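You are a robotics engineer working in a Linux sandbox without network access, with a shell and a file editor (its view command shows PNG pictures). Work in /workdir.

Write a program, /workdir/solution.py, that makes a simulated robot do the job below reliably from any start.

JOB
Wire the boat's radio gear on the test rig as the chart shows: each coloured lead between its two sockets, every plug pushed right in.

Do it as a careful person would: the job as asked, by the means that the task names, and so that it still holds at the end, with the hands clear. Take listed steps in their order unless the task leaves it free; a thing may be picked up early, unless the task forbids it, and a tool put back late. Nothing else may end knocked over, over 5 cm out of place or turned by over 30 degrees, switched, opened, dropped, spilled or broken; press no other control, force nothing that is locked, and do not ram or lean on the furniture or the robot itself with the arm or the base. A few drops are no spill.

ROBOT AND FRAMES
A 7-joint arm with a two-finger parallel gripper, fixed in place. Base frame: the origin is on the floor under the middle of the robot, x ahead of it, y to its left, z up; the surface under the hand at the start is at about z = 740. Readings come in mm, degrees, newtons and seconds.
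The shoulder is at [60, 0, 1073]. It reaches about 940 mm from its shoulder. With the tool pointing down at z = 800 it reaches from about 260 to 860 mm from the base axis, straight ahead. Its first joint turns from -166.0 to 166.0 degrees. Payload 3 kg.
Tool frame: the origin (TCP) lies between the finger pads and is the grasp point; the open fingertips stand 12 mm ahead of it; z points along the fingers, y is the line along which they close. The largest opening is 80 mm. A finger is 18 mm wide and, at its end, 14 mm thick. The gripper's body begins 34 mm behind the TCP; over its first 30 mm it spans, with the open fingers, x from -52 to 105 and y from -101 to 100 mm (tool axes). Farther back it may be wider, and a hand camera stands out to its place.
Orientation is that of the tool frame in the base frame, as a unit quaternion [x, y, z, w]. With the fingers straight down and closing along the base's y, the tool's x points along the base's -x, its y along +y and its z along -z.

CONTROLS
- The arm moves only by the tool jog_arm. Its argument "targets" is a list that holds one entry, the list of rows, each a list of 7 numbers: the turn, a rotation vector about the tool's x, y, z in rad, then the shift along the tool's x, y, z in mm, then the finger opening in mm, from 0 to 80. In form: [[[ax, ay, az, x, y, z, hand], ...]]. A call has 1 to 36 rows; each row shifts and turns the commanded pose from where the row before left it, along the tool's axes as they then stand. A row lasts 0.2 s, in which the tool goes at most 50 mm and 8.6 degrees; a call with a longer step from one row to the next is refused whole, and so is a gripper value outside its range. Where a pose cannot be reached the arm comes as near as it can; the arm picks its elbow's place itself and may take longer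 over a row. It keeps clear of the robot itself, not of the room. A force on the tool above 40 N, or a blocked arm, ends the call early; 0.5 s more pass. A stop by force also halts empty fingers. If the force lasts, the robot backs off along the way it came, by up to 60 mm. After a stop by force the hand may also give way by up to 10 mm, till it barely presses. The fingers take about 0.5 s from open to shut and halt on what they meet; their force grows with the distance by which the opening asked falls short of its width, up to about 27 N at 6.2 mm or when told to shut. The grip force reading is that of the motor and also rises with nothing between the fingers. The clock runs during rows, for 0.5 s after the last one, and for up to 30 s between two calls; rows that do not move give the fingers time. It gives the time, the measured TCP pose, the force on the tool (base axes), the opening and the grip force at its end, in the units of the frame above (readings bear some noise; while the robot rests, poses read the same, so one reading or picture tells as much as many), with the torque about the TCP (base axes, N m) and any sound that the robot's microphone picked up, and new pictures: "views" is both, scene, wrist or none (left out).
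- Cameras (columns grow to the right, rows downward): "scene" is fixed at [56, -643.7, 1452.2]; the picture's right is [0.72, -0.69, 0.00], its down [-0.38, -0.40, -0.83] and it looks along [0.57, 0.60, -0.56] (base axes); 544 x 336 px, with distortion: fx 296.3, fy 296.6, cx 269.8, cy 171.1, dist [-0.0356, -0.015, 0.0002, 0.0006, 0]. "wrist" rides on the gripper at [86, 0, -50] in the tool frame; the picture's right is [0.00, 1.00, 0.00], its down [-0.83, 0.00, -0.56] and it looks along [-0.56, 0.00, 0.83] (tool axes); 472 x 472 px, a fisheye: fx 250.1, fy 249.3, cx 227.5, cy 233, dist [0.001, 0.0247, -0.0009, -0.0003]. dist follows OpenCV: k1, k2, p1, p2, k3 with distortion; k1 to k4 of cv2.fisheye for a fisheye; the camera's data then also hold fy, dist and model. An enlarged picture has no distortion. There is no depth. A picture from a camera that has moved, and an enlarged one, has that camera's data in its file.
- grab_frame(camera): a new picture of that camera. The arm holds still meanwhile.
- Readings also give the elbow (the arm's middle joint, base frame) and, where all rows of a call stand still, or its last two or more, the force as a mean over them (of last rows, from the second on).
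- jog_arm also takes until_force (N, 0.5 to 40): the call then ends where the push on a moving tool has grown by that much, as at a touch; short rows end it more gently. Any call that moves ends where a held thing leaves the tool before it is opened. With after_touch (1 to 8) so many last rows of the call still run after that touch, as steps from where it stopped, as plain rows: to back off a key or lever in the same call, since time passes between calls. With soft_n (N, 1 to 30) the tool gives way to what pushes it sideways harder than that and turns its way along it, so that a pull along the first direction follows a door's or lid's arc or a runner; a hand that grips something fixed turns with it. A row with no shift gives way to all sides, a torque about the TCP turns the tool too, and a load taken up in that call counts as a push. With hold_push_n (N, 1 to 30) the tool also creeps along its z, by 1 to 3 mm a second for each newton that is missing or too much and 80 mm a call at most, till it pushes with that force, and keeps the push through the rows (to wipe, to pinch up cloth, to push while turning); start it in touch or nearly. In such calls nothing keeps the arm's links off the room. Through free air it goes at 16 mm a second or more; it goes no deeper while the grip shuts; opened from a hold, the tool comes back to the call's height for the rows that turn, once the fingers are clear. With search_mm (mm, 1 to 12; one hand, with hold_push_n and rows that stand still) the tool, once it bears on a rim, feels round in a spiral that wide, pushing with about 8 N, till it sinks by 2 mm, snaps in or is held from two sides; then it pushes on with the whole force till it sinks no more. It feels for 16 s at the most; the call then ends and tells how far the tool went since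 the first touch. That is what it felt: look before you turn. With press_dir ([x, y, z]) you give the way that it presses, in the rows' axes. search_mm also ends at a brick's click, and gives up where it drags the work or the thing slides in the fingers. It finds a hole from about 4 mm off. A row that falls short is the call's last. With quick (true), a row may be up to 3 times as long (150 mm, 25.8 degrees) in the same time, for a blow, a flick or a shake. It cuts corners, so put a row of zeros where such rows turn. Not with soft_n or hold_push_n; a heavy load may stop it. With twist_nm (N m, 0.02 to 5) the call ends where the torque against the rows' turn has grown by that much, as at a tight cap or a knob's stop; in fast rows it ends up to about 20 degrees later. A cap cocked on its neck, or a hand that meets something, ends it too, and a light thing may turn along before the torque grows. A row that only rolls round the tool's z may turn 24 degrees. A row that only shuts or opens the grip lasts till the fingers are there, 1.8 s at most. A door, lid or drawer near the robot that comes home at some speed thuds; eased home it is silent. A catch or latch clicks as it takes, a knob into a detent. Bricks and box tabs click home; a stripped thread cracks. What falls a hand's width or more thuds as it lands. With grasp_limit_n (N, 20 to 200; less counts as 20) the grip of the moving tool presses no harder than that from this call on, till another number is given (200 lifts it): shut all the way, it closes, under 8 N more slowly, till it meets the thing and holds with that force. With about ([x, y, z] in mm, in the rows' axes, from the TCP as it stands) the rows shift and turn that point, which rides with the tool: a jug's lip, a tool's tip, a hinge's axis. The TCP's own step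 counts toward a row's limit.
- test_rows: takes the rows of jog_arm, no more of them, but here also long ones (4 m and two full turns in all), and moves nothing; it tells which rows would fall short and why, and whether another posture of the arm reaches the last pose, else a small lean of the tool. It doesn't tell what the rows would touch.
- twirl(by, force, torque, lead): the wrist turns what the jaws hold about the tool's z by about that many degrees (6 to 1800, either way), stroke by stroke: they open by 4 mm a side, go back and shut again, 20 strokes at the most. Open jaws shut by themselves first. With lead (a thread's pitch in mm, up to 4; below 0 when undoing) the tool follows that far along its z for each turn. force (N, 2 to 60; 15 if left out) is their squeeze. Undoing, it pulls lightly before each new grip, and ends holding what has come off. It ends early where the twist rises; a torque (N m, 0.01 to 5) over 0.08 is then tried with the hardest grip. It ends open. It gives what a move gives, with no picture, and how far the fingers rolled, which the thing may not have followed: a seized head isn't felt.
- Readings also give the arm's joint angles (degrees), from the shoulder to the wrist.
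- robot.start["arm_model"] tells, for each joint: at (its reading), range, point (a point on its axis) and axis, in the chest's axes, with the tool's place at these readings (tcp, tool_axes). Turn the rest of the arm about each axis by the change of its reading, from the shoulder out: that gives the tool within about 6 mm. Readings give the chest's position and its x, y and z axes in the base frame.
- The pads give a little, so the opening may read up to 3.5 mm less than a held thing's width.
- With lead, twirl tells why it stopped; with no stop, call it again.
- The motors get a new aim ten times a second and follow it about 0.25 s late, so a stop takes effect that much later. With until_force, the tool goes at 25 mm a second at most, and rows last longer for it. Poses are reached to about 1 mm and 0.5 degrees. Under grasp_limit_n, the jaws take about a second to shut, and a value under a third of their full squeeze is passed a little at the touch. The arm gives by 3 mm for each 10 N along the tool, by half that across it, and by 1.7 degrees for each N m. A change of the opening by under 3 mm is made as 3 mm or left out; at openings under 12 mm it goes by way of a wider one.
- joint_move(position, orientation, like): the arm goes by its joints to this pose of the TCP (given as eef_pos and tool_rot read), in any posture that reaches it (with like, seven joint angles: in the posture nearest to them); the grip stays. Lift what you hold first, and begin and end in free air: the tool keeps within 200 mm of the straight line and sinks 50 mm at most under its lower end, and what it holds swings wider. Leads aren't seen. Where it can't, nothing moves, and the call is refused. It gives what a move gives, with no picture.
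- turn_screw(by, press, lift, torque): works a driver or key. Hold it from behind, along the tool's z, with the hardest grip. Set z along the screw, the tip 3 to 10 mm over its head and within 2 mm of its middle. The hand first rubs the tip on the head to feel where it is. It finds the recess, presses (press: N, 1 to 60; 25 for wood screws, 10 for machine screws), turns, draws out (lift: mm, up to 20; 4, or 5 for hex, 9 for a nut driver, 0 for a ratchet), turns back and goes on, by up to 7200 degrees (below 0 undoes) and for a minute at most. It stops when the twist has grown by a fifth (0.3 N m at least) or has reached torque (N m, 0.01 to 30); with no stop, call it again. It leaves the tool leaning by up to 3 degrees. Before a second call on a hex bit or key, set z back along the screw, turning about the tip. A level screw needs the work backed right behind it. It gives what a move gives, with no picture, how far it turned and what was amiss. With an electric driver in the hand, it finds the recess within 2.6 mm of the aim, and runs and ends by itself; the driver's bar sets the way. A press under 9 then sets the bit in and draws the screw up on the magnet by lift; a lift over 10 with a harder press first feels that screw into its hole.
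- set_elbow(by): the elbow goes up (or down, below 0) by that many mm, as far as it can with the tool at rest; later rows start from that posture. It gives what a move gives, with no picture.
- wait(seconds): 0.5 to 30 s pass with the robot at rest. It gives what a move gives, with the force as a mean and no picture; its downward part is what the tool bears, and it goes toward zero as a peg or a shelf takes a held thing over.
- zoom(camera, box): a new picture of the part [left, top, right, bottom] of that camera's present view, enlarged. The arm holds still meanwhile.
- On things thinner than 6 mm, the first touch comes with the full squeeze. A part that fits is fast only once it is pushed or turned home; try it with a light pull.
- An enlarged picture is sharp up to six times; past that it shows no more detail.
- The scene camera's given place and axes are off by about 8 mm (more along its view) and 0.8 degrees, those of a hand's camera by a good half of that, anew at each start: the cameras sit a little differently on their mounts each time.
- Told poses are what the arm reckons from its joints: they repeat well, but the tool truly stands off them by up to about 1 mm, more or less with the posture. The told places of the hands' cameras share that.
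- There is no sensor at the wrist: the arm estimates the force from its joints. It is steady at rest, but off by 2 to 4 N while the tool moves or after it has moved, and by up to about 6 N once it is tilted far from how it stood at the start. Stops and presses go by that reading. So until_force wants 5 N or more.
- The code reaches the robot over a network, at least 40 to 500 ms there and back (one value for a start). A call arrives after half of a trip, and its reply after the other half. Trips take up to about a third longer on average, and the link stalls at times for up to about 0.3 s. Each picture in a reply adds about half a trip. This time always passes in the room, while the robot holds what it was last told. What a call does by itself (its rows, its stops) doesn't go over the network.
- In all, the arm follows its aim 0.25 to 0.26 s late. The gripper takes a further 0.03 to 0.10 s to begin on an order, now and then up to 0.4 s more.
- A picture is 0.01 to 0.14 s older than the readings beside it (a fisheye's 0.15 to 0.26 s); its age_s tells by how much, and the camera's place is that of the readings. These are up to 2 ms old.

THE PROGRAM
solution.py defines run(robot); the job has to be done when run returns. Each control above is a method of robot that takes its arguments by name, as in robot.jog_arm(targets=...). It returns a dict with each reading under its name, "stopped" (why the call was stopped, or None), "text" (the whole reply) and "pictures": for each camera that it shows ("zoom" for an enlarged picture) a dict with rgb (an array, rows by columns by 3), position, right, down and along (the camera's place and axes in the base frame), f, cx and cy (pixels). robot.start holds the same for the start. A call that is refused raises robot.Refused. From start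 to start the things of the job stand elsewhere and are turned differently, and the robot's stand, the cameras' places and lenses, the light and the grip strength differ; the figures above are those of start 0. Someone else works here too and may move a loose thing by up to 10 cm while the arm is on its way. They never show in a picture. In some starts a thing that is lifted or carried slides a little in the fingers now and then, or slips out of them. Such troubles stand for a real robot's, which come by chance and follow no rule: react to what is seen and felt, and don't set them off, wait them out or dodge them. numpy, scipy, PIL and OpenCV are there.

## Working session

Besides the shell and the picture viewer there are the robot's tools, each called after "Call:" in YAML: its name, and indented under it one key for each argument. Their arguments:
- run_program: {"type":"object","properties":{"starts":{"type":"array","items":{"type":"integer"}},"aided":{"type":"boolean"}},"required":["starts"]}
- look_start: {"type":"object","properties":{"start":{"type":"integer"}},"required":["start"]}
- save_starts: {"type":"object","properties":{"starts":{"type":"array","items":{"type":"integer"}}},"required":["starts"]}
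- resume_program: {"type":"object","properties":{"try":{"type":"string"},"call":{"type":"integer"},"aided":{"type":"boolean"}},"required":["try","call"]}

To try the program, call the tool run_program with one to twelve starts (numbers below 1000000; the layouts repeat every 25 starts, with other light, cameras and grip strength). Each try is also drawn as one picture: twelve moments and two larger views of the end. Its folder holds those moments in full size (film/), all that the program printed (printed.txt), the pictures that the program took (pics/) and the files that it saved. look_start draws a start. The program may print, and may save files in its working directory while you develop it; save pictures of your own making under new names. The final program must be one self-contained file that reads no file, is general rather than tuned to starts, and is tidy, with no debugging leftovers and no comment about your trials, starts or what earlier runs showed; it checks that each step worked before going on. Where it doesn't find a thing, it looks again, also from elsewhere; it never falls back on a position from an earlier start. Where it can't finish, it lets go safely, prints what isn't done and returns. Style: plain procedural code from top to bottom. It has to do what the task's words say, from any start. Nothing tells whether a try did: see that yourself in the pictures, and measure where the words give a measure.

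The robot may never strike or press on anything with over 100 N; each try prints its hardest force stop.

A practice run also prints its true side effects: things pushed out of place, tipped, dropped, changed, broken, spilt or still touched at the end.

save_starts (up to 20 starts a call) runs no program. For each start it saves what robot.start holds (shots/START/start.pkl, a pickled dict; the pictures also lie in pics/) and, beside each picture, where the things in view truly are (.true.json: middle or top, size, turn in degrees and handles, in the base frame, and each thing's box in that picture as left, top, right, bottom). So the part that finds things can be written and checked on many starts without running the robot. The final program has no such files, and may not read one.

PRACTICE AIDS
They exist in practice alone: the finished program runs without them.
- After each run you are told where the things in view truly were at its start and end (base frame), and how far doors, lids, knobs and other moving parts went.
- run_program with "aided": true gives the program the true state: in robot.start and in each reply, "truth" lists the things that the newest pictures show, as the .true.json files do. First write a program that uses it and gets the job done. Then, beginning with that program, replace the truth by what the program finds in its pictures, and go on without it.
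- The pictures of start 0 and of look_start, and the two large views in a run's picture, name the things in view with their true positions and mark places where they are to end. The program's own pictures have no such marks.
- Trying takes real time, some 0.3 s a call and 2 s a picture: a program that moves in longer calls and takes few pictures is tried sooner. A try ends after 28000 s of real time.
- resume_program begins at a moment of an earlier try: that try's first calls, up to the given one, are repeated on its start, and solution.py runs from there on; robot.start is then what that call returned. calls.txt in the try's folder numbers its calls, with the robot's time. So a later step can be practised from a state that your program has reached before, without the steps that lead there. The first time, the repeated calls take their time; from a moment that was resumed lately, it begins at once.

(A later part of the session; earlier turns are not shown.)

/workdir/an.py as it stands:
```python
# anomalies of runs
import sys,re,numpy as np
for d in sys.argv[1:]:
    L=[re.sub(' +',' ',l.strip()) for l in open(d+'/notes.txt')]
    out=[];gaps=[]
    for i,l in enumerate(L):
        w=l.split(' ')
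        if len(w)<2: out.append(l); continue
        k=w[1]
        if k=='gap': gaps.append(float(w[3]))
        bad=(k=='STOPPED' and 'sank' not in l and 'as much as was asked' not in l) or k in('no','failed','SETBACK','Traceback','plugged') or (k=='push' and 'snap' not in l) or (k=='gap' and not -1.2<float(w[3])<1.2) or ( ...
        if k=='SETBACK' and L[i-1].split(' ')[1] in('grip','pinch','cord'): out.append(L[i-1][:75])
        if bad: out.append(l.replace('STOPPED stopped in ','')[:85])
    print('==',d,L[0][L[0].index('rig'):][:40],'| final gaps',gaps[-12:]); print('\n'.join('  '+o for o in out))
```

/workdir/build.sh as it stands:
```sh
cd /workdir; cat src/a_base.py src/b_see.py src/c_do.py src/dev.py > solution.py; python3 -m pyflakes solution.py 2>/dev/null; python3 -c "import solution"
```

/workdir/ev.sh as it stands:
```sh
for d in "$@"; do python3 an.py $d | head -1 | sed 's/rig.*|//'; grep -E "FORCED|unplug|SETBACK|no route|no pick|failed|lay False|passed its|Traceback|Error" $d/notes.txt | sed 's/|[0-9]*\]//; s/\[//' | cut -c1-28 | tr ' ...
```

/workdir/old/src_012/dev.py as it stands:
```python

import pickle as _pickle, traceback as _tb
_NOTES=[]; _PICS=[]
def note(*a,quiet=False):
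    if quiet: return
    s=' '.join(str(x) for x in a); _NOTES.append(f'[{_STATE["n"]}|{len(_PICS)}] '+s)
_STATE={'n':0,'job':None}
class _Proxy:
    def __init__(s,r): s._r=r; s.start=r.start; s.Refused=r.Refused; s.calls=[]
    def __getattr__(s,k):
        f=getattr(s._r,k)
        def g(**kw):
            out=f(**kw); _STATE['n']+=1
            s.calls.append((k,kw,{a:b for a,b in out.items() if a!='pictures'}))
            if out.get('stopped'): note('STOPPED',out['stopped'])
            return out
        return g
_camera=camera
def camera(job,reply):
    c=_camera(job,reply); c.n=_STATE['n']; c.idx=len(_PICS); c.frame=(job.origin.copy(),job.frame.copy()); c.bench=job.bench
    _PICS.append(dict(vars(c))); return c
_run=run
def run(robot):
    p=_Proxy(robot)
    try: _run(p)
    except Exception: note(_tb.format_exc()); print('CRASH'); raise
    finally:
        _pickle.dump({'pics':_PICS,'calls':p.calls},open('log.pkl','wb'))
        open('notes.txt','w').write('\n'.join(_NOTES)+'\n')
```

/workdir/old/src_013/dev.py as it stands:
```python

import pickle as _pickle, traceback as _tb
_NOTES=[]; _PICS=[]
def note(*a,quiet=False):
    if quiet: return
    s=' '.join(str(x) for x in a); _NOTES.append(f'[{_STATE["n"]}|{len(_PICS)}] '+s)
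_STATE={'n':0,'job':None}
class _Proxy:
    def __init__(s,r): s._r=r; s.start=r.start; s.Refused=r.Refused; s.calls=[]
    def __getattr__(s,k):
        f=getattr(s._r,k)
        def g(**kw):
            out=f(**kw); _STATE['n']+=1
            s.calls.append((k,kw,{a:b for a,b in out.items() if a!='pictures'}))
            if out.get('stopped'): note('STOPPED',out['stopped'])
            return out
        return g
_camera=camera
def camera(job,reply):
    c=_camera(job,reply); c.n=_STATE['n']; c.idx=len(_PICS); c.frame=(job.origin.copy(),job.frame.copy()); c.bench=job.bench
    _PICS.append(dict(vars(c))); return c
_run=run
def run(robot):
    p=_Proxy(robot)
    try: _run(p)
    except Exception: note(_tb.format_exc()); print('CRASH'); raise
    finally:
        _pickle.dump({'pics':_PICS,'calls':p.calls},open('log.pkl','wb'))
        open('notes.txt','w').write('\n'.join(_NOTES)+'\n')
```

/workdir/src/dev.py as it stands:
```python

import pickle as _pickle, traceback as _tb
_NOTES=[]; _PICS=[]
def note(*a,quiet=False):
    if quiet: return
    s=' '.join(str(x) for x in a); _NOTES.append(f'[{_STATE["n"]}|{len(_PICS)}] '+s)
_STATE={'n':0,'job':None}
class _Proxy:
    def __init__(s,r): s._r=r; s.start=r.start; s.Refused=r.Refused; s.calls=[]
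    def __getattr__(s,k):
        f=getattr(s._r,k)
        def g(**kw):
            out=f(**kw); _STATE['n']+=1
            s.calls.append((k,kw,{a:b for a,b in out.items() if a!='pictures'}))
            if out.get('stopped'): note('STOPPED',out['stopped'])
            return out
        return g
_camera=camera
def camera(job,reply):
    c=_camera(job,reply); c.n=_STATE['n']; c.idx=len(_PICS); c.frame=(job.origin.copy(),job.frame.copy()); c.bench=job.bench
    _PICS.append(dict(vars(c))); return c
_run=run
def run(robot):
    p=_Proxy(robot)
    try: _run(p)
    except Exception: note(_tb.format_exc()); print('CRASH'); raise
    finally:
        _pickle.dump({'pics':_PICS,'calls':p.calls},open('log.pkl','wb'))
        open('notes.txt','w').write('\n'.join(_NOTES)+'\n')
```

Call:
run_program:
  starts: [41,42,43]

```text
start 41: the program ran to its end; ended at 2243 s after 781 calls; force stops 0; side effects: none; picture: runs/017_start41/film.png
truly, at the start (base frame, mm): red lead middle [526.0, 248.0, 744.0]; red plug middle [602.0, 291.0, 746.0], turned -76.0 degrees; red plug middle [614.0, 240.0, 747.0], turned -79.0 degrees; yellow lead middle [663.0, 367.0, 743.0]; yellow plug middle [751.0, 371.0, 746.0], turned -105.0 degrees; yellow plug middle [737.0, 320.0, 746.0], turned -105.0 degrees; white lead middle [610.0, 76.0, 743.0]; white plug middle [697.0, 79.0, 746.0], turned -105.0 degrees; white plug middle [684.0, 29.0, 746.0], turned -105.0 degrees; orange lead middle [552.0, 189.0, 743.0]; orange plug middle [639.0, 176.0, 746.0], turned -116.0 degrees; orange plug middle [616.0, 129.0, 746.0], turned -116.0 degrees; blue lead middle [533.0, -200.0, 744.0]; blue plug middle [620.0, -190.0, 747.0], turned -98.0 degrees; blue plug middle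 [609.0, -237.0, 746.0], turned -99.0 degrees; green lead middle [534.0, -149.0, 743.0]
truly, at the end (base frame, mm): red lead middle [654.0, 198.0, 759.0]; red plug middle [731.0, 268.0, 764.0], turned -90.0 degrees; red plug middle [731.0, 128.0, 764.0], turned -90.0 degrees; yellow lead middle [651.0, 144.0, 752.0]; yellow plug middle [732.0, 92.0, 763.0], turned -90.0 degrees; white lead middle [651.0, 5.0, 753.0]; white plug middle [731.0, 56.0, 764.0], turned -90.0 degrees; white plug middle [732.0, -42.0, 763.0], turned -90.0 degrees; orange lead middle [659.0, -88.0, 752.0]; orange plug middle [731.0, -6.0, 764.0], turned -89.0 degrees; orange plug middle [732.0, -172.0, 763.0], turned -90.0 degrees; blue lead middle [662.0, -146.0, 759.0]; blue plug middle [732.0, -226.0, 763.0], turned 90.0 degrees; blue plug middle [732.0, -78.0, 763.0], turned 90.0 degrees; green lead middle [660.0, -193.0, 756.0]; green plug middle [731.0, -280.0, 764.0], turned 90.0 degrees
setbacks 14 moves 14

start 42: the program ran to its end; ended at 1533 s after 633 calls; force stops 0; side effects: none; picture: runs/017_start42/film.png
truly, at the start (base frame, mm): red lead middle [285.0, 476.0, 743.0]; red plug middle [318.0, 557.0, 746.0], turned -39.0 degrees; red plug middle [359.0, 525.0, 746.0], turned -39.0 degrees; yellow lead middle [232.0, 687.0, 743.0]; yellow plug middle [285.0, 757.0, 746.0], turned -55.0 degrees; yellow plug middle [315.0, 715.0, 746.0], turned -55.0 degrees; white lead middle [477.0, 438.0, 743.0]; white plug middle [538.0, 500.0, 746.0], turned -61.0 degrees; white plug middle [563.0, 455.0, 746.0], turned -61.0 degrees; orange lead middle [338.0, 615.0, 743.0]; orange plug middle [402.0, 674.0, 746.0], turned -65.0 degrees; orange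 plug middle [424.0, 626.0, 746.0], turned -65.0 degrees; blue lead middle [683.0, 253.0, 743.0]; blue plug middle [740.0, 318.0, 746.0], turned -58.0 degrees; blue plug middle [767.0, 274.0, 746.0], turned -58.0 degrees; green lead middle [599.0, 324.0, 743.0]
truly, at the end (base frame, mm): red lead middle [393.0, 604.0, 752.0]; red plug middle [399.0, 707.0, 763.0], turned -45.0 degrees; red plug middle [497.0, 608.0, 764.0], turned -45.0 degrees; yellow lead middle [430.0, 561.0, 753.0]; yellow plug middle [449.0, 656.0, 764.0], turned -45.0 degrees; yellow plug middle [523.0, 582.0, 763.0], turned -45.0 degrees; white lead middle [526.0, 465.0, 752.0]; white plug middle [548.0, 557.0, 764.0], turned -45.0 degrees; white plug middle [618.0, 488.0, 763.0], turned -45.0 degrees; orange lead middle [599.0, 403.0, 756.0]; orange plug middle [592.0, 513.0, 763.0], turned -45.0 degrees; orange plug middle [710.0, 396.0, 763.0], turned -45.0 degrees; blue lead middle [643.0, 356.0, 762.0]; blue plug middle [748.0, 358.0, 763.0], turned 135.0 degrees; blue plug middle [643.0, 462.0, 764.0], turned 135.0 degrees; green lead middle [678.0, 324.0, 759.0]
setbacks 12 moves 9

start 43: the program ran to its end; ended at 1648 s after 633 calls; force stops 0; side effects: none; picture: runs/017_start43/film.png
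truly, at the start (base frame, mm): red lead middle [565.0, 375.0, 743.0]; red plug middle [634.0, 427.0, 746.0], turned -69.0 degrees; red plug middle [653.0, 379.0, 746.0], turned -71.0 degrees; yellow lead middle [664.0, 478.0, 743.0]; yellow plug middle [731.0, 534.0, 746.0], turned -67.0 degrees; yellow plug middle [752.0, 486.0, 746.0], turned -67.0 degrees; white lead middle [581.0, 213.0, 743.0]; white plug middle [658.0, 256.0, 746.0], turned -78.0 degrees; white plug middle [669.0, 205.0, 746.0], turned -78.0 degrees; orange lead middle [602.0, 314.0, 743.0]; orange plug middle [686.0, 342.0, 746.0], turned -89.0 degrees; orange plug middle [685.0, 290.0, 746.0], turned -90.0 degrees; blue lead middle [540.0, -100.0, 743.0]; blue plug middle [627.0, -109.0, 746.0], turned -114.0 degrees; blue plug middle [606.0, -157.0, 746.0], turned -114.0 degrees; green lead middle [479.0, 89.0, 743.0]
truly, at the end (base frame, mm): red lead middle [655.0, 348.0, 754.0]; red plug middle [731.0, 418.0, 764.0], turned -90.0 degrees; red plug middle [732.0, 278.0, 763.0], turned -90.0 degrees; yellow lead middle [651.0, 294.0, 752.0]; yellow plug middle [731.0, 241.0, 764.0], turned -89.0 degrees; white lead middle [651.0, 156.0, 752.0]; white plug middle [732.0, 205.0, 763.0], turned -89.0 degrees; white plug middle [732.0, 108.0, 763.0], turned -90.0 degrees; orange lead middle [659.0, 60.0, 756.0]; orange plug middle [732.0, 144.0, 764.0], turned -90.0 degrees; orange plug middle [732.0, -22.0, 763.0], turned -90.0 degrees; blue lead middle [656.0, -1.0, 756.0]; blue plug middle [731.0, -76.0, 763.0], turned 90.0 degrees; blue plug middle [732.0, 72.0, 763.0], turned 90.0 degrees; green lead middle [658.0, -47.0, 755.0]; green plug middle [732.0, 36.0, 763.0], turned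 -90.0 degrees
setbacks 8 moves 11
```

```bash
cd /workdir; sh build.sh; sh ev.sh runs/017_*; cat runs/017_*/notes.txt | grep "\] cord " | awk '{print $(NF-2),$(NF-1),$NF}' | tr '\n' ';'; echo; cat runs/017_*/notes.txt | grep pinch | awk '{print $NF}' | tr '\n' ' '
```

```text
== runs/017_start41  final gaps [-0.4, 0.3, 0.1, 0.2, 0.4, 0.3, 0.7, 0.3, 0.2, 0.5, 0.8, 0.4]
50 FORCED cord drop;50 lay False 0.0 [-331. -440;52 S-green;60 S-green;74 S-green;117 FORCED unplug;123 unplug white 12.1 False;191 FORCED drop;191 failed False 0.0;193 S-blue;208 FORCED cord drop;208 lay False 0.0 [-331. -54;210 S-blue;231 no route blue;231 S-blue;376 FORCED drop;376 failed False 0.0;378 S-red;418 FORCED drop;418 failed False 0.0;420 S-red;475 S-blue;545 FORCED drop;545 failed False 0.0;547 S-green;586 FORCED unplug;592 unplug green 12.1 False;611 S-blue;683 S-blue;717 S-blue;734 S-blue;
== runs/017_start42  final gaps [0.7, 0.8, 0.6, 0.4, -0.4, 0.6, 0.2, 0.2, -0.2, 0.5, 0.5, 0.4]
58 FORCED unplug;64 unplug red 12.1 False;119 FORCED cord drop;119 lay False 0.0 [-331. -40;121 S-green;152 FORCED drop;152 failed False 0.0;154 S-white;220 FORCED cord drop;220 lay False 0.0 [-331. -42;222 S-blue;226 no route blue;226 S-blue;230 no route blue;230 S-blue;234 no route blue;234 S-blue;238 no route blue;238 S-blue;242 no route blue;242 S-blue;277 FORCED drop;277 failed False 0.0;279 S-green;311 FORCED drop;311 failed False 0.0;313 S-green;430 FORCED drop;430 failed False 0.0;432 S-green;471 FORCED unplug;477 unplug green 12.1 False;492 S-green;
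== runs/017_start43  final gaps [0.6, 0.5, 0.3, 0.5, 0.0, 1.1, 0.5, 0.7, 0.5, 0.9, 0.8, 0.7]
57 FORCED unplug;63 unplug blue 12.5 False;80 FORCED cord drop;80 lay False 0.0 [-331. -440;82 S-blue;164 FORCED drop;164 failed False 0.0;166 S-green;181 FORCED cord drop;181 lay False 0.0 [-331. -48;183 S-green;282 FORCED drop;282 failed False 0.0;284 S-orange;316 FORCED drop;316 failed False 0.0;318 S-orange;335 failed True 12.5;338 S-orange;438 FORCED drop;438 failed False 0.0;440 S-red;445 FORCED unplug;451 unplug red 12.5 False;501 S-red;
1.0 0.5 1.0;1.0 1.0 0.0;0.05 0.0 0.0;1.0 -2.0 6.0;1.0 1.5 0.0;1.0 -2.0 3.0;1.0 1.5 0.0;0.99 15.5 3.0;1.0 1.5 0.0;1.0 1.5 0.0;1.0 2.0 0.0;1.0 1.0 0.0;1.0 1.0 0.0;0.33 -5.0 20.0;0.68 -0.5 7.0;1.0 -0.5 0.0;1.0 -1.5 0.0;1.0 2.5 0.0;1.0 -0.5 5.0;1.0 -6.5 22.0;1.0 -0.5 0.0;1.0 2.5 0.0;1.0 1.5 0.0;1.0 0.0 0.0;1.0 2.0 0.0;1.0 3.0 27.0;1.0 0.5 0.0;1.0 2.0 0.0;1.0 2.5 0.0;1.0 -0.5 4.0;1.0 2.0 0.0;0.99 -7.0 22.0;1.0 1.5 0.0;1.0 -1.0 0.0;1.0 2.0 0.0;1.0 2.5 0.0;1.0 2.0 8.0;1.0 1.5 0.0;1.0 2.0 0.0;0.81 1.5 0.0;1.0 1.5 0.0;1.0 1.5 0.0;1.0 0.5 0.0;1.0 2.0 0.0;1.0 1.5 0.0;
2.0 2.2 0.0 1.5 1.5 1.8 2.2 2.2 1.3 2.2 2.2 2.2 1.3 2.2 1.8 2.9 1.3 1.8 2.5 1.9 1.6 1.6 2.2 1.9 1.9 1.9 1.9 1.9 1.9 1.9 2.0 2.8 2.0 2.5 2.5 2.8 2.0 2.5 2.5 2.5 2.5 2.2 2.5 
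```

Call:
run_program:
  starts: [28,38,26,45,46,47,49]

```text
start 28: the program ran to its end; ended at 1470 s after 553 calls; force stops 5, the hardest at 45 N; side effects: none; picture: runs/018_start28/film.png
truly, at the start (base frame, mm): red lead middle [231.0, 581.0, 743.0]; red plug middle [278.0, 654.0, 746.0], turned -50.0 degrees; red plug middle [312.0, 614.0, 746.0], turned -50.0 degrees; yellow lead middle [172.0, 701.0, 743.0]; yellow plug middle [195.0, 785.0, 746.0], turned -32.0 degrees; yellow plug middle [238.0, 757.0, 746.0], turned -32.0 degrees; white lead middle [412.0, 417.0, 743.0]; white plug middle [446.0, 497.0, 746.0], turned -40.0 degrees; white plug middle [486.0, 464.0, 746.0], turned -40.0 degrees; orange lead middle [340.0, 574.0, 743.0]; orange plug middle [390.0, 645.0, 746.0], turned -53.0 degrees; orange plug middle [422.0, 604.0, 746.0], turned -53.0 degrees; blue lead middle [599.0, 244.0, 743.0]; blue plug middle [641.0, 320.0, 746.0], turned -46.0 degrees; blue plug middle [677.0, 282.0, 746.0], turned -46.0 degrees; green lead middle [576.0, 366.0, 743.0]
truly, at the end (base frame, mm): red lead middle [323.0, 674.0, 752.0]; red plug middle [328.0, 777.0, 763.0], turned -45.0 degrees; red plug middle [427.0, 679.0, 763.0], turned -45.0 degrees; yellow lead middle [358.0, 633.0, 754.0]; yellow plug middle [379.0, 727.0, 763.0], turned -45.0 degrees; yellow plug middle [452.0, 653.0, 763.0], turned -45.0 degrees; white lead middle [458.0, 534.0, 752.0]; white plug middle [478.0, 628.0, 763.0], turned -44.0 degrees; white plug middle [547.0, 558.0, 763.0], turned -45.0 degrees; orange lead middle [529.0, 474.0, 754.0]; orange plug middle [521.0, 584.0, 764.0], turned -45.0 degrees; orange plug middle [639.0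, 466.0, 764.0], turned -45.0 degrees; blue lead middle [570.0, 429.0, 753.0]; blue plug middle [572.0, 533.0, 764.0], turned -44.0 degrees; blue plug middle [677.0, 428.0, 764.0], turned -45.0 degrees; green lead middle [606.0, 397.0, 753.0]
setbacks 9 moves 13

start 38: the program ran to its end; ended at 977 s after 399 calls; force stops 0; side effects: none; picture: runs/018_start38/film.png
truly, at the start (base frame, mm): red lead middle [532.0, 229.0, 743.0]; red plug middle [619.0, 219.0, 746.0], turned -113.0 degrees; red plug middle [598.0, 171.0, 746.0], turned -113.0 degrees; yellow lead middle [512.0, 385.0, 743.0]; yellow plug middle [599.0, 373.0, 746.0], turned -116.0 degrees; yellow plug middle [576.0, 326.0, 746.0], turned -116.0 degrees; white lead middle [532.0, -31.0, 743.0]; white plug middle [620.0, -26.0, 746.0], turned -104.0 degrees; white plug middle [607.0, -77.0, 746.0], turned -104.0 degrees; orange lead middle [627.0, 97.0, 743.0]; orange plug middle [689.0, 160.0, 746.0], turned -62.0 degrees; orange plug middle [713.0, 113.0, 746.0], turned -62.0 degrees; blue lead middle [558.0, -246.0, 743.0]; blue plug middle [645.0, -247.0, 746.0], turned -108.0 degrees; blue plug middle [630.0, -296.0, 746.0], turned -108.0 degrees; green lead middle [492.0, -159.0, 743.0]
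truly, at the end (base frame, mm): red lead middle [655.0, 197.0, 752.0]; red plug middle [732.0, 268.0, 763.0], turned -90.0 degrees; red plug middle [732.0, 128.0, 763.0], turned -90.0 degrees; yellow lead middle [651.0, 144.0, 753.0]; yellow plug middle [732.0, 196.0, 763.0], turned -90.0 degrees; yellow plug middle [732.0, 92.0, 763.0], turned -90.0 degrees; white lead middle [651.0, 7.0, 753.0]; white plug middle [731.0, 56.0, 764.0], turned -90.0 degrees; white plug middle [731.0, -42.0, 764.0], turned -89.0 degrees; orange lead middle [659.0, -89.0, 755.0]; orange plug middle [732.0, -6.0, 763.0], turned -90.0 degrees; orange plug middle [732.0, -172.0, 763.0], turned -90.0 degrees; blue lead middle [657.0, -153.0, 751.0]; blue plug middle [732.0, -78.0, 763.0], turned -90.0 degrees; blue plug middle [732.0, -226.0, 763.0], turned -90.0 degrees; green lead middle [658.0, -197.0, 756.0]
setbacks 1 moves 8

start 26: the program ran to its end; ended at 1125 s after 432 calls; force stops 1, the hardest at 40 N; side effects: none; picture: runs/018_start26/film.png
truly, at the start (base frame, mm): red lead middle [515.0, 214.0, 743.0]; red plug middle [599.0, 240.0, 746.0], turned -90.0 degrees; red plug middle [599.0, 188.0, 746.0], turned -90.0 degrees; yellow lead middle [548.0, 302.0, 743.0]; yellow plug middle [629.0, 334.0, 746.0], turned -86.0 degrees; yellow plug middle [633.0, 282.0, 746.0], turned -86.0 degrees; white lead middle [534.0, 1.0, 743.0]; white plug middle [620.0, 17.0, 746.0], turned -96.0 degrees; white plug middle [614.0, -34.0, 746.0], turned -96.0 degrees; orange lead middle [597.0, 115.0, 743.0]; orange plug middle [676.0, 153.0, 746.0], turned -82.0 degrees; orange plug middle [683.0, 101.0, 746.0], turned -82.0 degrees; blue lead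 middle [603.0, -310.0, 744.0]; blue plug middle [690.0, -304.0, 747.0], turned -102.0 degrees; blue plug middle [678.0, -354.0, 746.0], turned -103.0 degrees; green lead middle [635.0, -249.0, 743.0]
truly, at the end (base frame, mm): red lead middle [655.0, 147.0, 752.0]; red plug middle [732.0, 218.0, 764.0], turned -89.0 degrees; red plug middle [732.0, 78.0, 763.0], turned -90.0 degrees; yellow lead middle [652.0, 90.0, 767.0]; yellow plug middle [732.0, 42.0, 763.0], turned -90.0 degrees; white lead middle [651.0, -44.0, 753.0]; white plug middle [732.0, 6.0, 763.0], turned -90.0 degrees; white plug middle [731.0, -92.0, 764.0], turned -90.0 degrees; orange lead middle [659.0, -140.0, 764.0]; orange plug middle [732.0, -56.0, 763.0], turned -90.0 degrees; orange plug middle [731.0, -222.0, 764.0], turned -90.0 degrees; blue lead middle [657.0, -203.0, 752.0]; blue plug middle [731.0, -128.0, 764.0], turned -90.0 degrees; blue plug middle [731.0, -276.0, 763.0], turned -90.0 degrees; green lead middle [659.0, -247.0, 752.0]; green plug middle [732.0, -164.0, 763.0], turned -90.0 degrees
setbacks 2 moves 9

start 45: the program ran to its end; ended at 1658 s after 614 calls; force stops 1, the hardest at 40 N; side effects: none; picture: runs/018_start45/film.png
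truly, at the start (base frame, mm): red lead middle [303.0, 491.0, 743.0]; red plug middle [364.0, 553.0, 746.0], turned -62.0 degrees; red plug middle [389.0, 507.0, 746.0], turned -62.0 degrees; yellow lead middle [373.0, 640.0, 743.0]; yellow plug middle [367.0, 727.0, 746.0], turned -14.0 degrees; yellow plug middle [417.0, 715.0, 746.0], turned -14.0 degrees; white lead middle [501.0, 389.0, 743.0]; white plug middle [531.0, 471.0, 746.0], turned -37.0 degrees; white plug middle [573.0, 440.0, 746.0], turned -37.0 degrees; orange lead middle [411.0, 526.0, 743.0]; orange plug middle [474.0, 587.0, 746.0], turned -63.0 degrees; orange plug middle [498.0, 541.0, 746.0], turned -63.0 degrees; blue lead middle [754.0, 110.0, 743.0]; blue plug middle [798.0, 185.0, 746.0], turned -48.0 degrees; blue plug middle [833.0, 147.0, 746.0], turned -48.0 degrees; green lead middle [543.0, 304.0, 743.0]
truly, at the end (base frame, mm): red lead middle [464.0, 532.0, 753.0]; red plug middle [469.0, 636.0, 764.0], turned -44.0 degrees; red plug middle [568.0, 537.0, 764.0], turned -45.0 degrees; yellow lead middle [501.0, 490.0, 753.0]; yellow plug middle [520.0, 585.0, 764.0], turned -45.0 degrees; yellow plug middle [594.0, 512.0, 763.0], turned -45.0 degrees; white lead middle [594.0, 318.0, 749.0]; white plug middle [487.0, 333.0, 748.0], turned 37.0 degrees; white plug middle [688.0, 417.0, 763.0], turned -45.0 degrees; orange lead middle [670.0, 333.0, 753.0]; orange plug middle [663.0, 442.0, 763.0], turned -45.0 degrees; orange plug middle [780.0, 325.0, 763.0], turned -45.0 degrees; blue lead middle [714.0, 285.0, 752.0]; blue plug middle [714.0, 391.0, 763.0], turned -44.0 degrees; blue plug middle [818.0, 287.0, 764.0], turned -45.0 degrees; green lead middle [748.0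, 255.0, 752.0]
Not done: the white lead is not right in the controller signal socket.
setbacks 14 moves 17

start 46: the program ran to its end; ended at 941 s after 379 calls; force stops 0; side effects: none; picture: runs/018_start46/film.png
truly, at the start (base frame, mm): red lead middle [547.0, 143.0, 743.0]; red plug middle [629.0, 173.0, 746.0], turned -87.0 degrees; red plug middle [631.0, 121.0, 746.0], turned -87.0 degrees; yellow lead middle [690.0, 250.0, 743.0]; yellow plug middle [775.0, 268.0, 746.0], turned -95.0 degrees; yellow plug middle [770.0, 216.0, 746.0], turned -95.0 degrees; white lead middle [560.0, -89.0, 744.0]; white plug middle [647.0, -79.0, 747.0], turned -100.0 degrees; white plug middle [637.0, -130.0, 746.0], turned -99.0 degrees; orange lead middle [630.0, -69.0, 743.0]; orange plug middle [713.0, -40.0, 746.0], turned -88.0 degrees; orange plug middle [715.0, -92.0, 746.0], turned -88.0 degrees; blue lead middle [619.0, -364.0, 743.0]; blue plug middle [703.0, -340.0, 746.0], turned -91.0 degrees; blue plug middle [702.0, -392.0, 746.0], turned -91.0 degrees; green lead middle [585.0, -216.0, 743.0]
truly, at the end (base frame, mm): red lead middle [654.0, 98.0, 758.0]; red plug middle [731.0, 168.0, 764.0], turned -90.0 degrees; red plug middle [731.0, 28.0, 764.0], turned -90.0 degrees; yellow lead middle [650.0, 43.0, 759.0]; yellow plug middle [731.0, -8.0, 764.0], turned -90.0 degrees; white lead middle [650.0, -93.0, 752.0]; white plug middle [731.0, -44.0, 764.0], turned -89.0 degrees; white plug middle [732.0, -142.0, 763.0], turned -90.0 degrees; orange lead middle [659.0, -188.0, 753.0]; orange plug middle [732.0, -106.0, 763.0], turned -90.0 degrees; orange plug middle [731.0, -272.0, 764.0], turned -90.0 degrees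; blue lead middle [657.0, -252.0, 751.0]; blue plug middle [732.0, -178.0, 763.0], turned -90.0 degrees; blue plug middle [731.0, -326.0, 764.0], turned -90.0 degrees; green lead middle [658.0, -299.0, 754.0]; green plug middle [732.0, -214.0, 763.0], turned -90.0 degrees
setbacks 0 moves 7

start 47: the program ran to its end; ended at 1055 s after 418 calls; force stops 0; side effects: none; picture: runs/018_start47/film.png
truly, at the start (base frame, mm): red lead middle [536.0, 367.0, 743.0]; red plug middle [623.0, 377.0, 746.0], turned -100.0 degrees; red plug middle [613.0, 326.0, 746.0], turned -100.0 degrees; yellow lead middle [613.0, 512.0, 743.0]; yellow plug middle [701.0, 509.0, 746.0], turned -109.0 degrees; yellow plug middle [684.0, 460.0, 746.0], turned -109.0 degrees; white lead middle [600.0, 53.0, 744.0]; white plug middle [672.0, 97.0, 746.0], turned -71.0 degrees; white plug middle [689.0, 48.0, 746.0], turned -71.0 degrees; orange lead middle [611.0, 178.0, 743.0]; orange plug middle [696.0, 196.0, 746.0], turned -96.0 degrees; orange plug middle [691.0, 144.0, 746.0], turned -96.0 degrees; blue lead middle [559.0, -207.0, 743.0]; blue plug middle [628.0, -154.0, 746.0], turned -70.0 degrees; blue plug middle [646.0, -203.0, 746.0], turned -69.0 degrees; green lead middle [542.0, -51.0, 743.0]
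truly, at the end (base frame, mm): red lead middle [654.0, 298.0, 757.0]; red plug middle [732.0, 368.0, 763.0], turned -90.0 degrees; red plug middle [732.0, 228.0, 764.0], turned -90.0 degrees; yellow lead middle [651.0, 243.0, 768.0]; yellow plug middle [732.0, 296.0, 764.0], turned -90.0 degrees; yellow plug middle [732.0, 192.0, 764.0], turned -90.0 degrees; white lead middle [651.0, 110.0, 753.0]; white plug middle [732.0, 156.0, 763.0], turned -90.0 degrees; white plug middle [732.0, 58.0, 763.0], turned -90.0 degrees; orange lead middle [658.0, 12.0, 759.0]; orange plug middle [732.0, 94.0, 763.0], turned -90.0 degrees; orange plug middle [732.0, -72.0, 763.0], turned -90.0 degrees; blue lead middle [655.0, -53.0, 760.0]; blue plug middle [732.0, 22.0, 764.0], turned -90.0 degrees; blue plug middle [731.0, -126.0, 764.0], turned -90.0 degrees; green lead middle [658.0, -98.0, 755.0]
setbacks 1 moves 9

start 49: the program ran to its end; ended at 953 s after 390 calls; force stops 0; side effects: none; picture: runs/018_start49/film.png
truly, at the start (base frame, mm): red lead middle [537.0, 288.0, 743.0]; red plug middle [612.0, 333.0, 746.0], turned -75.0 degrees; red plug middle [625.0, 283.0, 746.0], turned -75.0 degrees; yellow lead middle [659.0, 468.0, 743.0]; yellow plug middle [743.0, 446.0, 746.0], turned -123.0 degrees; yellow plug middle [715.0, 402.0, 746.0], turned -123.0 degrees; white lead middle [556.0, 6.0, 743.0]; white plug middle [640.0, 28.0, 746.0], turned -92.0 degrees; white plug middle [638.0, -24.0, 746.0], turned -92.0 degrees; orange lead middle [629.0, 216.0, 743.0]; orange plug middle [715.0, 199.0, 746.0], turned -119.0 degrees; orange plug middle [690.0, 154.0, 746.0], turned -119.0 degrees; blue lead middle [516.0, -229.0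, 743.0]; blue plug middle [602.0, -213.0, 746.0], turned -97.0 degrees; blue plug middle [595.0, -265.0, 746.0], turned -97.0 degrees; green lead middle [559.0, -73.0, 743.0]
truly, at the end (base frame, mm): red lead middle [655.0, 247.0, 752.0]; red plug middle [732.0, 318.0, 763.0], turned -90.0 degrees; red plug middle [732.0, 178.0, 763.0], turned -90.0 degrees; yellow lead middle [651.0, 194.0, 752.0]; yellow plug middle [732.0, 142.0, 763.0], turned -90.0 degrees; white lead middle [651.0, 56.0, 752.0]; white plug middle [732.0, 106.0, 763.0], turned -90.0 degrees; white plug middle [732.0, 8.0, 763.0], turned -90.0 degrees; orange lead middle [659.0, -39.0, 756.0]; orange plug middle [732.0, 44.0, 763.0], turned -90.0 degrees; orange plug middle [731.0, -122.0, 764.0], turned -90.0 degrees; blue lead middle [656.0, -104.0, 753.0]; blue plug middle [731.0, -28.0, 764.0], turned -90.0 degrees; blue plug middle [732.0, -176.0, 763.0], turned -90.0 degrees; green lead middle [659.0, -148.0, 753.0]; green plug middle [731.0, -64.0, 764.0], turned -90.0 degrees
setbacks 0 moves 8
```

```bash
cd /workdir && ls runs | tail -20 && sh ev.sh runs/018_start45 | head -150
```

```text
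013_start28
013_start32
013_start33
013_start37
013_start38
013_start40
014_start28
015_start28
016_start41
016_start42
017_start41
017_start42
017_start43
018_start26
018_start28
018_start38
018_start45
018_start46
018_start47
018_start49
== runs/018_start45  final gaps [-0.7, 0.0, 0.1, 0.0, 0.2, 0.3, -0.5, 0.3, 0.2, 0.8, -0.1, -0.1]
112 no pick False False Fals;112 S-white;138 no pick False False Fals;138 S-white;164 no pick False False Fals;164 S-white;176 STOPPED stopped in row 1;178 S-blue;295 S-orange;465 S-white;474 no pick False False Fals;474 S-white;491 S-white;500 no pick False False Fals;500 S-white;517 S-white;526 no pick False False Fals;526 S-white;543 S-white;569 no pick False False Fals;569 S-white;586 S-white;
```

```bash
cd /workdir && wc src/*.py && cat src/a_base.py
```

```text
  285  1705 13630 src/a_base.py
  375  2679 19655 src/b_see.py
  468  2889 22870 src/c_do.py
   29    77  1098 src/dev.py
   52   146  3333 src/x1.py
   23    69   972 src/x2.py
 1232  7565 61558 total
"""Wire the radio gear on the test rig as its chart shows.

Lengths are in mm, angles in degrees. Once the rig is found, everything is reckoned in the rig's frame:
x runs into the socket faces, y to the left from the battery's socket, z up from the floor.
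"""
from types import SimpleNamespace

import cv2
import numpy as np
from scipy.optimize import least_squares
from scipy.spatial.transform import Rotation

SOCKET_NAMES = ["battery", "motor", "controller power", "controller drive", "controller signal",
                "receiver ch 1", "receiver ch 2", "receiver ch 3", "receiver ch 4", "servo", "lamp", "horn"]
SOCKET_Y = -np.array([0, 72, 140, 176, 212, 274, 310, 346, 382, 440, 494, 548.0])
CHART = {"red": (0, 2), "yellow": (1, 3), "white": (4, 6), "orange": (5, 9), "blue": (7, 10), "green": (8, 11)}
COLOUR_AT = {socket: colour for colour, sockets in CHART.items() for socket in sockets}
BENCH_Z = 740.0
SOCKET_RISE = 23.0
MAX_STRETCH = 711.0
MIN_RADIUS = 280.0
UP = np.array([0.0, 0.0, 1.0])


# ---------------------------------------------------------------- geometry

def turned(yaw, pitch=0.0, roll=0.0):
    """Axes whose x heads along yaw, is raised by pitch, and is rolled about."""
    return Rotation.from_euler("ZYX", [yaw, -pitch, roll], degrees=True).as_matrix()


def tool_axes(yaw, pitch=0.0, roll=0.0):
    """Fingers down and swung forward by pitch, with the hand's camera behind them looking along yaw."""
    return turned(yaw, pitch, roll) @ np.diag([-1.0, 1.0, -1.0])


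def direction(heading):
    return turned(heading)[:, 0]


def heading_of(vector):
    return np.degrees(np.arctan2(vector[1], vector[0]))


def wrap(angle):
    return (angle + 180.0) % 360.0 - 180.0


def project(cam, points):
    """Pixels at which a picture shows these points."""
    v = (points - cam.place) @ cam.axes
    r = np.hypot(v[..., 0], v[..., 1]) + 1e-9
    if cam.fisheye is None:
        scale = 1.0 / np.maximum(v[..., 2], 1e-3)
    else:
        t = np.arctan2(r, v[..., 2])
        scale = t * np.polyval(cam.fisheye, t * t) / r
    return v[..., :2] * scale[..., None] * cam.focal + cam.centre


def sight_lines(cam, pixels):
    """Unit directions through these pixels of a fisheye picture."""
    v = (pixels - cam.centre) / cam.focal
    r = np.linalg.norm(v, axis=-1, keepdims=True) + 1e-9
    t = r
    for _ in range(10):
        t = r / np.polyval(cam.fisheye, t * t)
    return np.concatenate([v / r * np.sin(t), np.cos(t)], -1) @ cam.axes.T


def sample(cam, image, points):
    """The values of a picture (or a map of its size) at a 2-D array of points."""
    uv = project(cam, points).astype(np.float32)
    return cv2.remap(image, uv[..., 0], uv[..., 1], cv2.INTER_LINEAR)


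def remounted(cam, error):
    """A camera shifted (mm) and turned (degrees) along its own axes."""
    axes = cam.axes @ Rotation.from_rotvec(error[3:], degrees=True).as_matrix()
    return SimpleNamespace(**{**vars(cam), "place": cam.place + cam.axes @ error[:3], "axes": axes})


# ---------------------------------------------------------------- the arm

def tool_pose(job):
    """The measured TCP and tool axes."""
    axes = Rotation.from_quat(job.reading["tool_rot"]).as_matrix()
    return job.frame.T @ (np.array(job.reading["eef_pos"]) - job.origin), job.frame.T @ axes


def camera(job, reply):
    """The hand camera's picture in a reply, placed with the mounting error found so far."""
    pic = reply["pictures"].get("zoom") or reply["pictures"]["wrist"]
    fisheye = np.r_[pic["dist"][::-1], 1.0] if pic.get("model") == "fisheye" else None
    cam = SimpleNamespace(rgb=pic["rgb"], fisheye=fisheye, gap=job.reading["finger_gap"], tool=tool_pose(job),
                          focal=np.array([pic["f"], pic.get("fy", pic["f"])]), centre=np.array([pic["cx"], pic["cy"]]),
                          place=job.frame.T @ (pic["position"] - job.origin),
                          axes=job.frame.T @ np.array([pic["right"], pic["down"], pic["along"]]).T)
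    return remounted(cam, job.mount)


def rows_between(start, end, opening, step):
    (p0, r0), (p1, r1) = start, end
    turn = Rotation.from_matrix(r0.T @ r1).as_rotvec()
    n = int(max(1, np.ceil(np.linalg.norm(p1 - p0) / step), np.ceil(np.degrees(np.linalg.norm(turn)) / 7.0)))
    shifts = [(r0 @ Rotation.from_rotvec(turn * i / n).as_matrix()).T @ (p1 - p0) / n for i in range(n)]
    return [[*map(float, turn / n), *map(float, shift), float(opening)] for shift in shifts]


def move(job, *poses, opening=None, step=35.0, rest=0, look=False, pressing=False, **options):
    """Go through the poses in straight lines. True if the tool arrived."""
    job.opening = job.opening if opening is None else opening
    rows = []
    for pose in poses:
        rows += rows_between(job.aim, pose, job.opening, step)
        job.aim = pose
    rows += [[0.0] * 6 + [float(job.opening)]] * max(rest, 2 * look)
    job.heard = ""
    while rows:
        part, rows = rows[:36], rows[36:]
        job.reading = job.robot.jog_arm(targets=[part], views="wrist" if look and not rows else "none", **options)
        job.heard += str(job.reading.get("heard", ""))
        if job.reading["stopped"]:
            job.aim = tool_pose(job)
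            return False
    if pressing:
        return True
    (p, r), (aim_p, aim_r) = tool_pose(job), job.aim
    lag = Rotation.from_matrix(aim_r.T @ r).as_rotvec()
    arrived = np.linalg.norm(p - aim_p) < 3.0 and np.degrees(np.linalg.norm(lag)) < 2.0
    trust = 0.3 if arrived else 1.0
    job.aim = aim_p + trust * (p - aim_p), aim_r @ Rotation.from_rotvec(trust * lag).as_matrix()
    return arrived


def view_from(job, *poses, opening=None):
    """Move, and give the hand camera's picture from where the tool came to rest."""
    move(job, *poses, opening=opening, look=True)
    if "wrist" in job.reading.get("pictures", {}) and not job.reading["stopped"]:
        return camera(job, job.reading)
    return camera(job, job.robot.grab_frame(camera="wrist"))


def shift_frame(job, origin, yaw):
    """Go on in the frame that has this origin and heading in the present one."""
    axes = turned(yaw)
    job.aim = axes.T @ (job.aim[0] - origin), axes.T @ job.aim[1]
    job.origin, job.frame = job.origin + job.frame @ origin, job.frame @ axes


def shoulder(job):
    return job.frame.T @ (job.shoulder - job.origin)


def stretch(job, pose):
    """How far the wrist is from the shoulder with the tool in this pose."""
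    to_flange = pose[0] - 207.0 * pose[1][:, 2] - shoulder(job)
    along = to_flange @ pose[1][:, 2]
    return np.hypot(along, np.sqrt(max(to_flange @ to_flange - along ** 2, 0.0)) - 88.0)


# ---------------------------------------------------------------- finding the rig

def spot_rig(cam):
    """Find the row of ringed sockets in a wide picture: (score, battery socket's place, heading)."""
    grey = cam.rgb.min(2).astype(np.float32)
    big = cv2.resize(grey, None, fx=2, fy=2, interpolation=cv2.INTER_CUBIC)
    pits = (big <= cv2.erode(big, np.ones((5, 5)))) & (cv2.dilate(big, np.ones((13, 13))) > big + 20)
    lines = sight_lines(cam, np.argwhere(pits)[:, ::-1] / 2 - 0.25)
    lines = lines[lines[:, 2] < -0.2][:30000]
    best = 0.0, None, None
    if not len(lines):
        return best
    holes = cam.place + lines * ((BENCH_Z + SOCKET_RISE - cam.place[2]) / lines[:, 2:])
    on, off = np.radians(np.arange(0, 360, 30)), np.radians([-10, 20, 55, 90, 125, 160, 190])
    probes = np.r_[np.zeros(4), 5.8 * np.exp(1j * on), 11.0 * np.exp(1j * off)]
    pattern = np.r_[np.zeros(4), np.ones(len(on)), np.zeros(len(off))]
    pattern = (pattern - pattern.mean()) / np.linalg.norm(pattern - pattern.mean())
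    spans = SOCKET_Y[:, None] - SOCKET_Y
    for yaw in heading_of(cam.axes[:, 2]) + np.arange(-90, 91, 15):
        right = -turned(yaw)[:, 1]
        seen = sample(cam, grey, holes[:, None] + np.outer(probes.real, right) - np.outer(probes.imag, UP))
        seen -= seen.mean(1, keepdims=True)
        match = seen @ pattern / (np.linalg.norm(seen, axis=1) + 20)
        good = [k for k in np.argsort(-match)[:40] if match[k] > 0.35]
        spots = holes[good] * [1, 1, 0]
        for a in spots:
            for b in spots:
                span = np.linalg.norm(b - a)
                if span < 100 or (b - a) @ right < 0.98 * span:
                    continue
                for i, j in np.argwhere(abs(spans - span) < 0.035 * span):
                    row = a + np.outer(spans[i], (b - a) / spans[i, j])
                    off_row = np.linalg.norm(row[:, None] - spots, axis=2)
                    score = (match[good] * np.exp(-(off_row / 4) ** 2)).max(1).sum()
                    if score > best[0]:
                        battery = (row[0] + row[-1]) / 2 + (b - a) / span * SOCKET_Y[-1] / 2
                        best = score, battery, wrap(heading_of(b - a) + 90)
    return best


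def find_rig(job):
    """Look round from where the hand is till the sockets are seen, then check from in front of them."""
    home = np.array([*job.robot.start["eef_pos"][:2], BENCH_Z + 250])
    for turn in (None, 0, -40, 40, -80, 80):
        if turn is None:
            cam = view_from(job)
        else:
            place = job.frame.T @ (home - job.origin)
            out = place - shoulder(job)
            cam = view_from(job, (place, tool_axes(heading_of(out) + turn, 15)))
        score, origin, yaw = spot_rig(cam)
        if score < 4.5 or not 450 < (origin - shoulder(job)) @ direction(yaw) < 900:
            continue
        shift_frame(job, origin, yaw)
        for back in (170, 210):
            cam = view_from(job, (np.array([-back, SOCKET_Y[5], BENCH_Z + 210]), tool_axes(0, 15)))
            score, origin, yaw = spot_rig(cam)
            if score > 7.0:
                shift_frame(job, origin, yaw)
                return True
    return False


def find_ring(cam, guess, reach):
    """The pixel at the middle of the socket ring near a point of the rig's face, or None."""
    grain = 0.3
    half = int(10.5 / grain)
    down, across = np.mgrid[-half:half + 1, -half:half + 1] * grain
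    radius = np.hypot(down, across)
    ring = (np.clip((radius - 2.9) / 0.8, 0, 1) * np.clip((8.8 - radius) / 0.8, 0, 1)).astype(np.float32)
    used = ((radius < 10.5) & (down > -8.7)).astype(np.float32)
    slack = int(reach / grain)
    down, across = np.mgrid[-half - slack:half + slack + 1, -half - slack:half + slack + 1] * grain
    face = sample(cam, cam.rgb.min(2).astype(np.float32), guess - np.stack([0 * down, across, down], -1))
    match = np.nan_to_num(cv2.matchTemplate(face, ring, cv2.TM_CCOEFF_NORMED, mask=used), posinf=0, neginf=0)
    j, i = np.unravel_index(match.argmax(), match.shape)
    if not 0.86 < match[j, i] <= 1.0 or min(i, j) == 0 or max(i, j) == 2 * slack:
        return None
    fine = [(a - c) / (2 * (a - 2 * b + c) - 1e-9) for a, b, c in (match[j, i - 1:i + 2], match[j - 1:j + 2, i])]
    return project(cam, guess - grain * np.array([0, i + fine[0] - slack, j + fine[1] - slack]))


def measure_rig(job):
    """See the sockets from several sides, and solve for the rig's place and the camera's mounting error."""
    job.mount = np.zeros(6)
    views = [view_from(job, (np.array([x, y, BENCH_Z + z]), tool_axes(yaw, pitch, roll)), opening=80)
             for x, y, z, yaw, pitch, roll in [(-120, -270, 110, -45, 0, 0), (-110, -100, 100, -10, 10, 12),
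                                               (-70, -90, 70, 0, 15, 0), (-70, -270, 70, 0, 15, 0),
                                               (-90, -300, 110, 0, -15, 0), (-120, -300, 110, 45, 0, 0),
                                               (-110, -430, 110, 10, 10, -12), (-70, -440, 80, 0, 15, 0)]]

    def sockets(fit):
        return fit[:3] + np.outer(SOCKET_Y, turned(fit[3])[:, 1])

    def misfit(fit, seen):
        cams, places = [remounted(cam, fit[4:]) for cam in views], sockets(fit)
        off = [(project(cams[v], places[k]) - pixel) * np.linalg.norm(places[k] - cams[v].place) / cams[v].focal / 0.3
               for v, k, pixel in seen]
        return np.r_[np.ravel(off), fit[4:7] / 4.0, fit[7:] / 0.5, (fit[2] - BENCH_Z - SOCKET_RISE) / 0.3]

    fit = np.r_[0, 0, BENCH_Z + SOCKET_RISE, np.zeros(7)]
    for reach in (14, 4):
        seen = [(v, k, find_ring(remounted(cam, fit[4:]), place, reach)) for v, cam in enumerate(views)
                for k, place in enumerate(sockets(fit)) if np.linalg.norm(place - cam.place) < 290]
        seen = [s for s in seen if s[2] is not None]
        if len(seen) < 16:
            return False
        result = least_squares(misfit, fit, args=(seen,), loss="soft_l1")
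        fit = result.x
    job.mount, job.socket_z, job.bench = fit[4:], fit[2], fit[2] - SOCKET_RISE
    shift_frame(job, fit[:3] * [1, 1, 0], fit[3])
    note("rig", job.origin.round(1), np.degrees(np.arctan2(job.frame[1, 0], job.frame[0, 0])).round(2), fit[2].round(1), "mount", fit[4:].round(2), len(seen), (0.3 * np.std(result.fun)).round(2))
    return np.median(abs(result.fun)) < 2.0


def new_job(robot):
    start = robot.start
    job = SimpleNamespace(robot=robot, reading=start, origin=np.zeros(3), frame=np.eye(3), mount=np.zeros(6),
                          opening=80.0, heard="", bench=BENCH_Z, socket_z=BENCH_Z + SOCKET_RISE,
                          plugged=set(), right_in=set(), misses={colour: [] for colour in CHART},
                          moves=dict.fromkeys(CHART, 0), tugs=dict.fromkeys(CHART, 0), setbacks=dict.fromkeys(CHART, 0),
                          shoulder=np.array(start["chest position"]) + start["arm_model"]["point"][0])
    job.aim = tool_pose(job)
    return job
```

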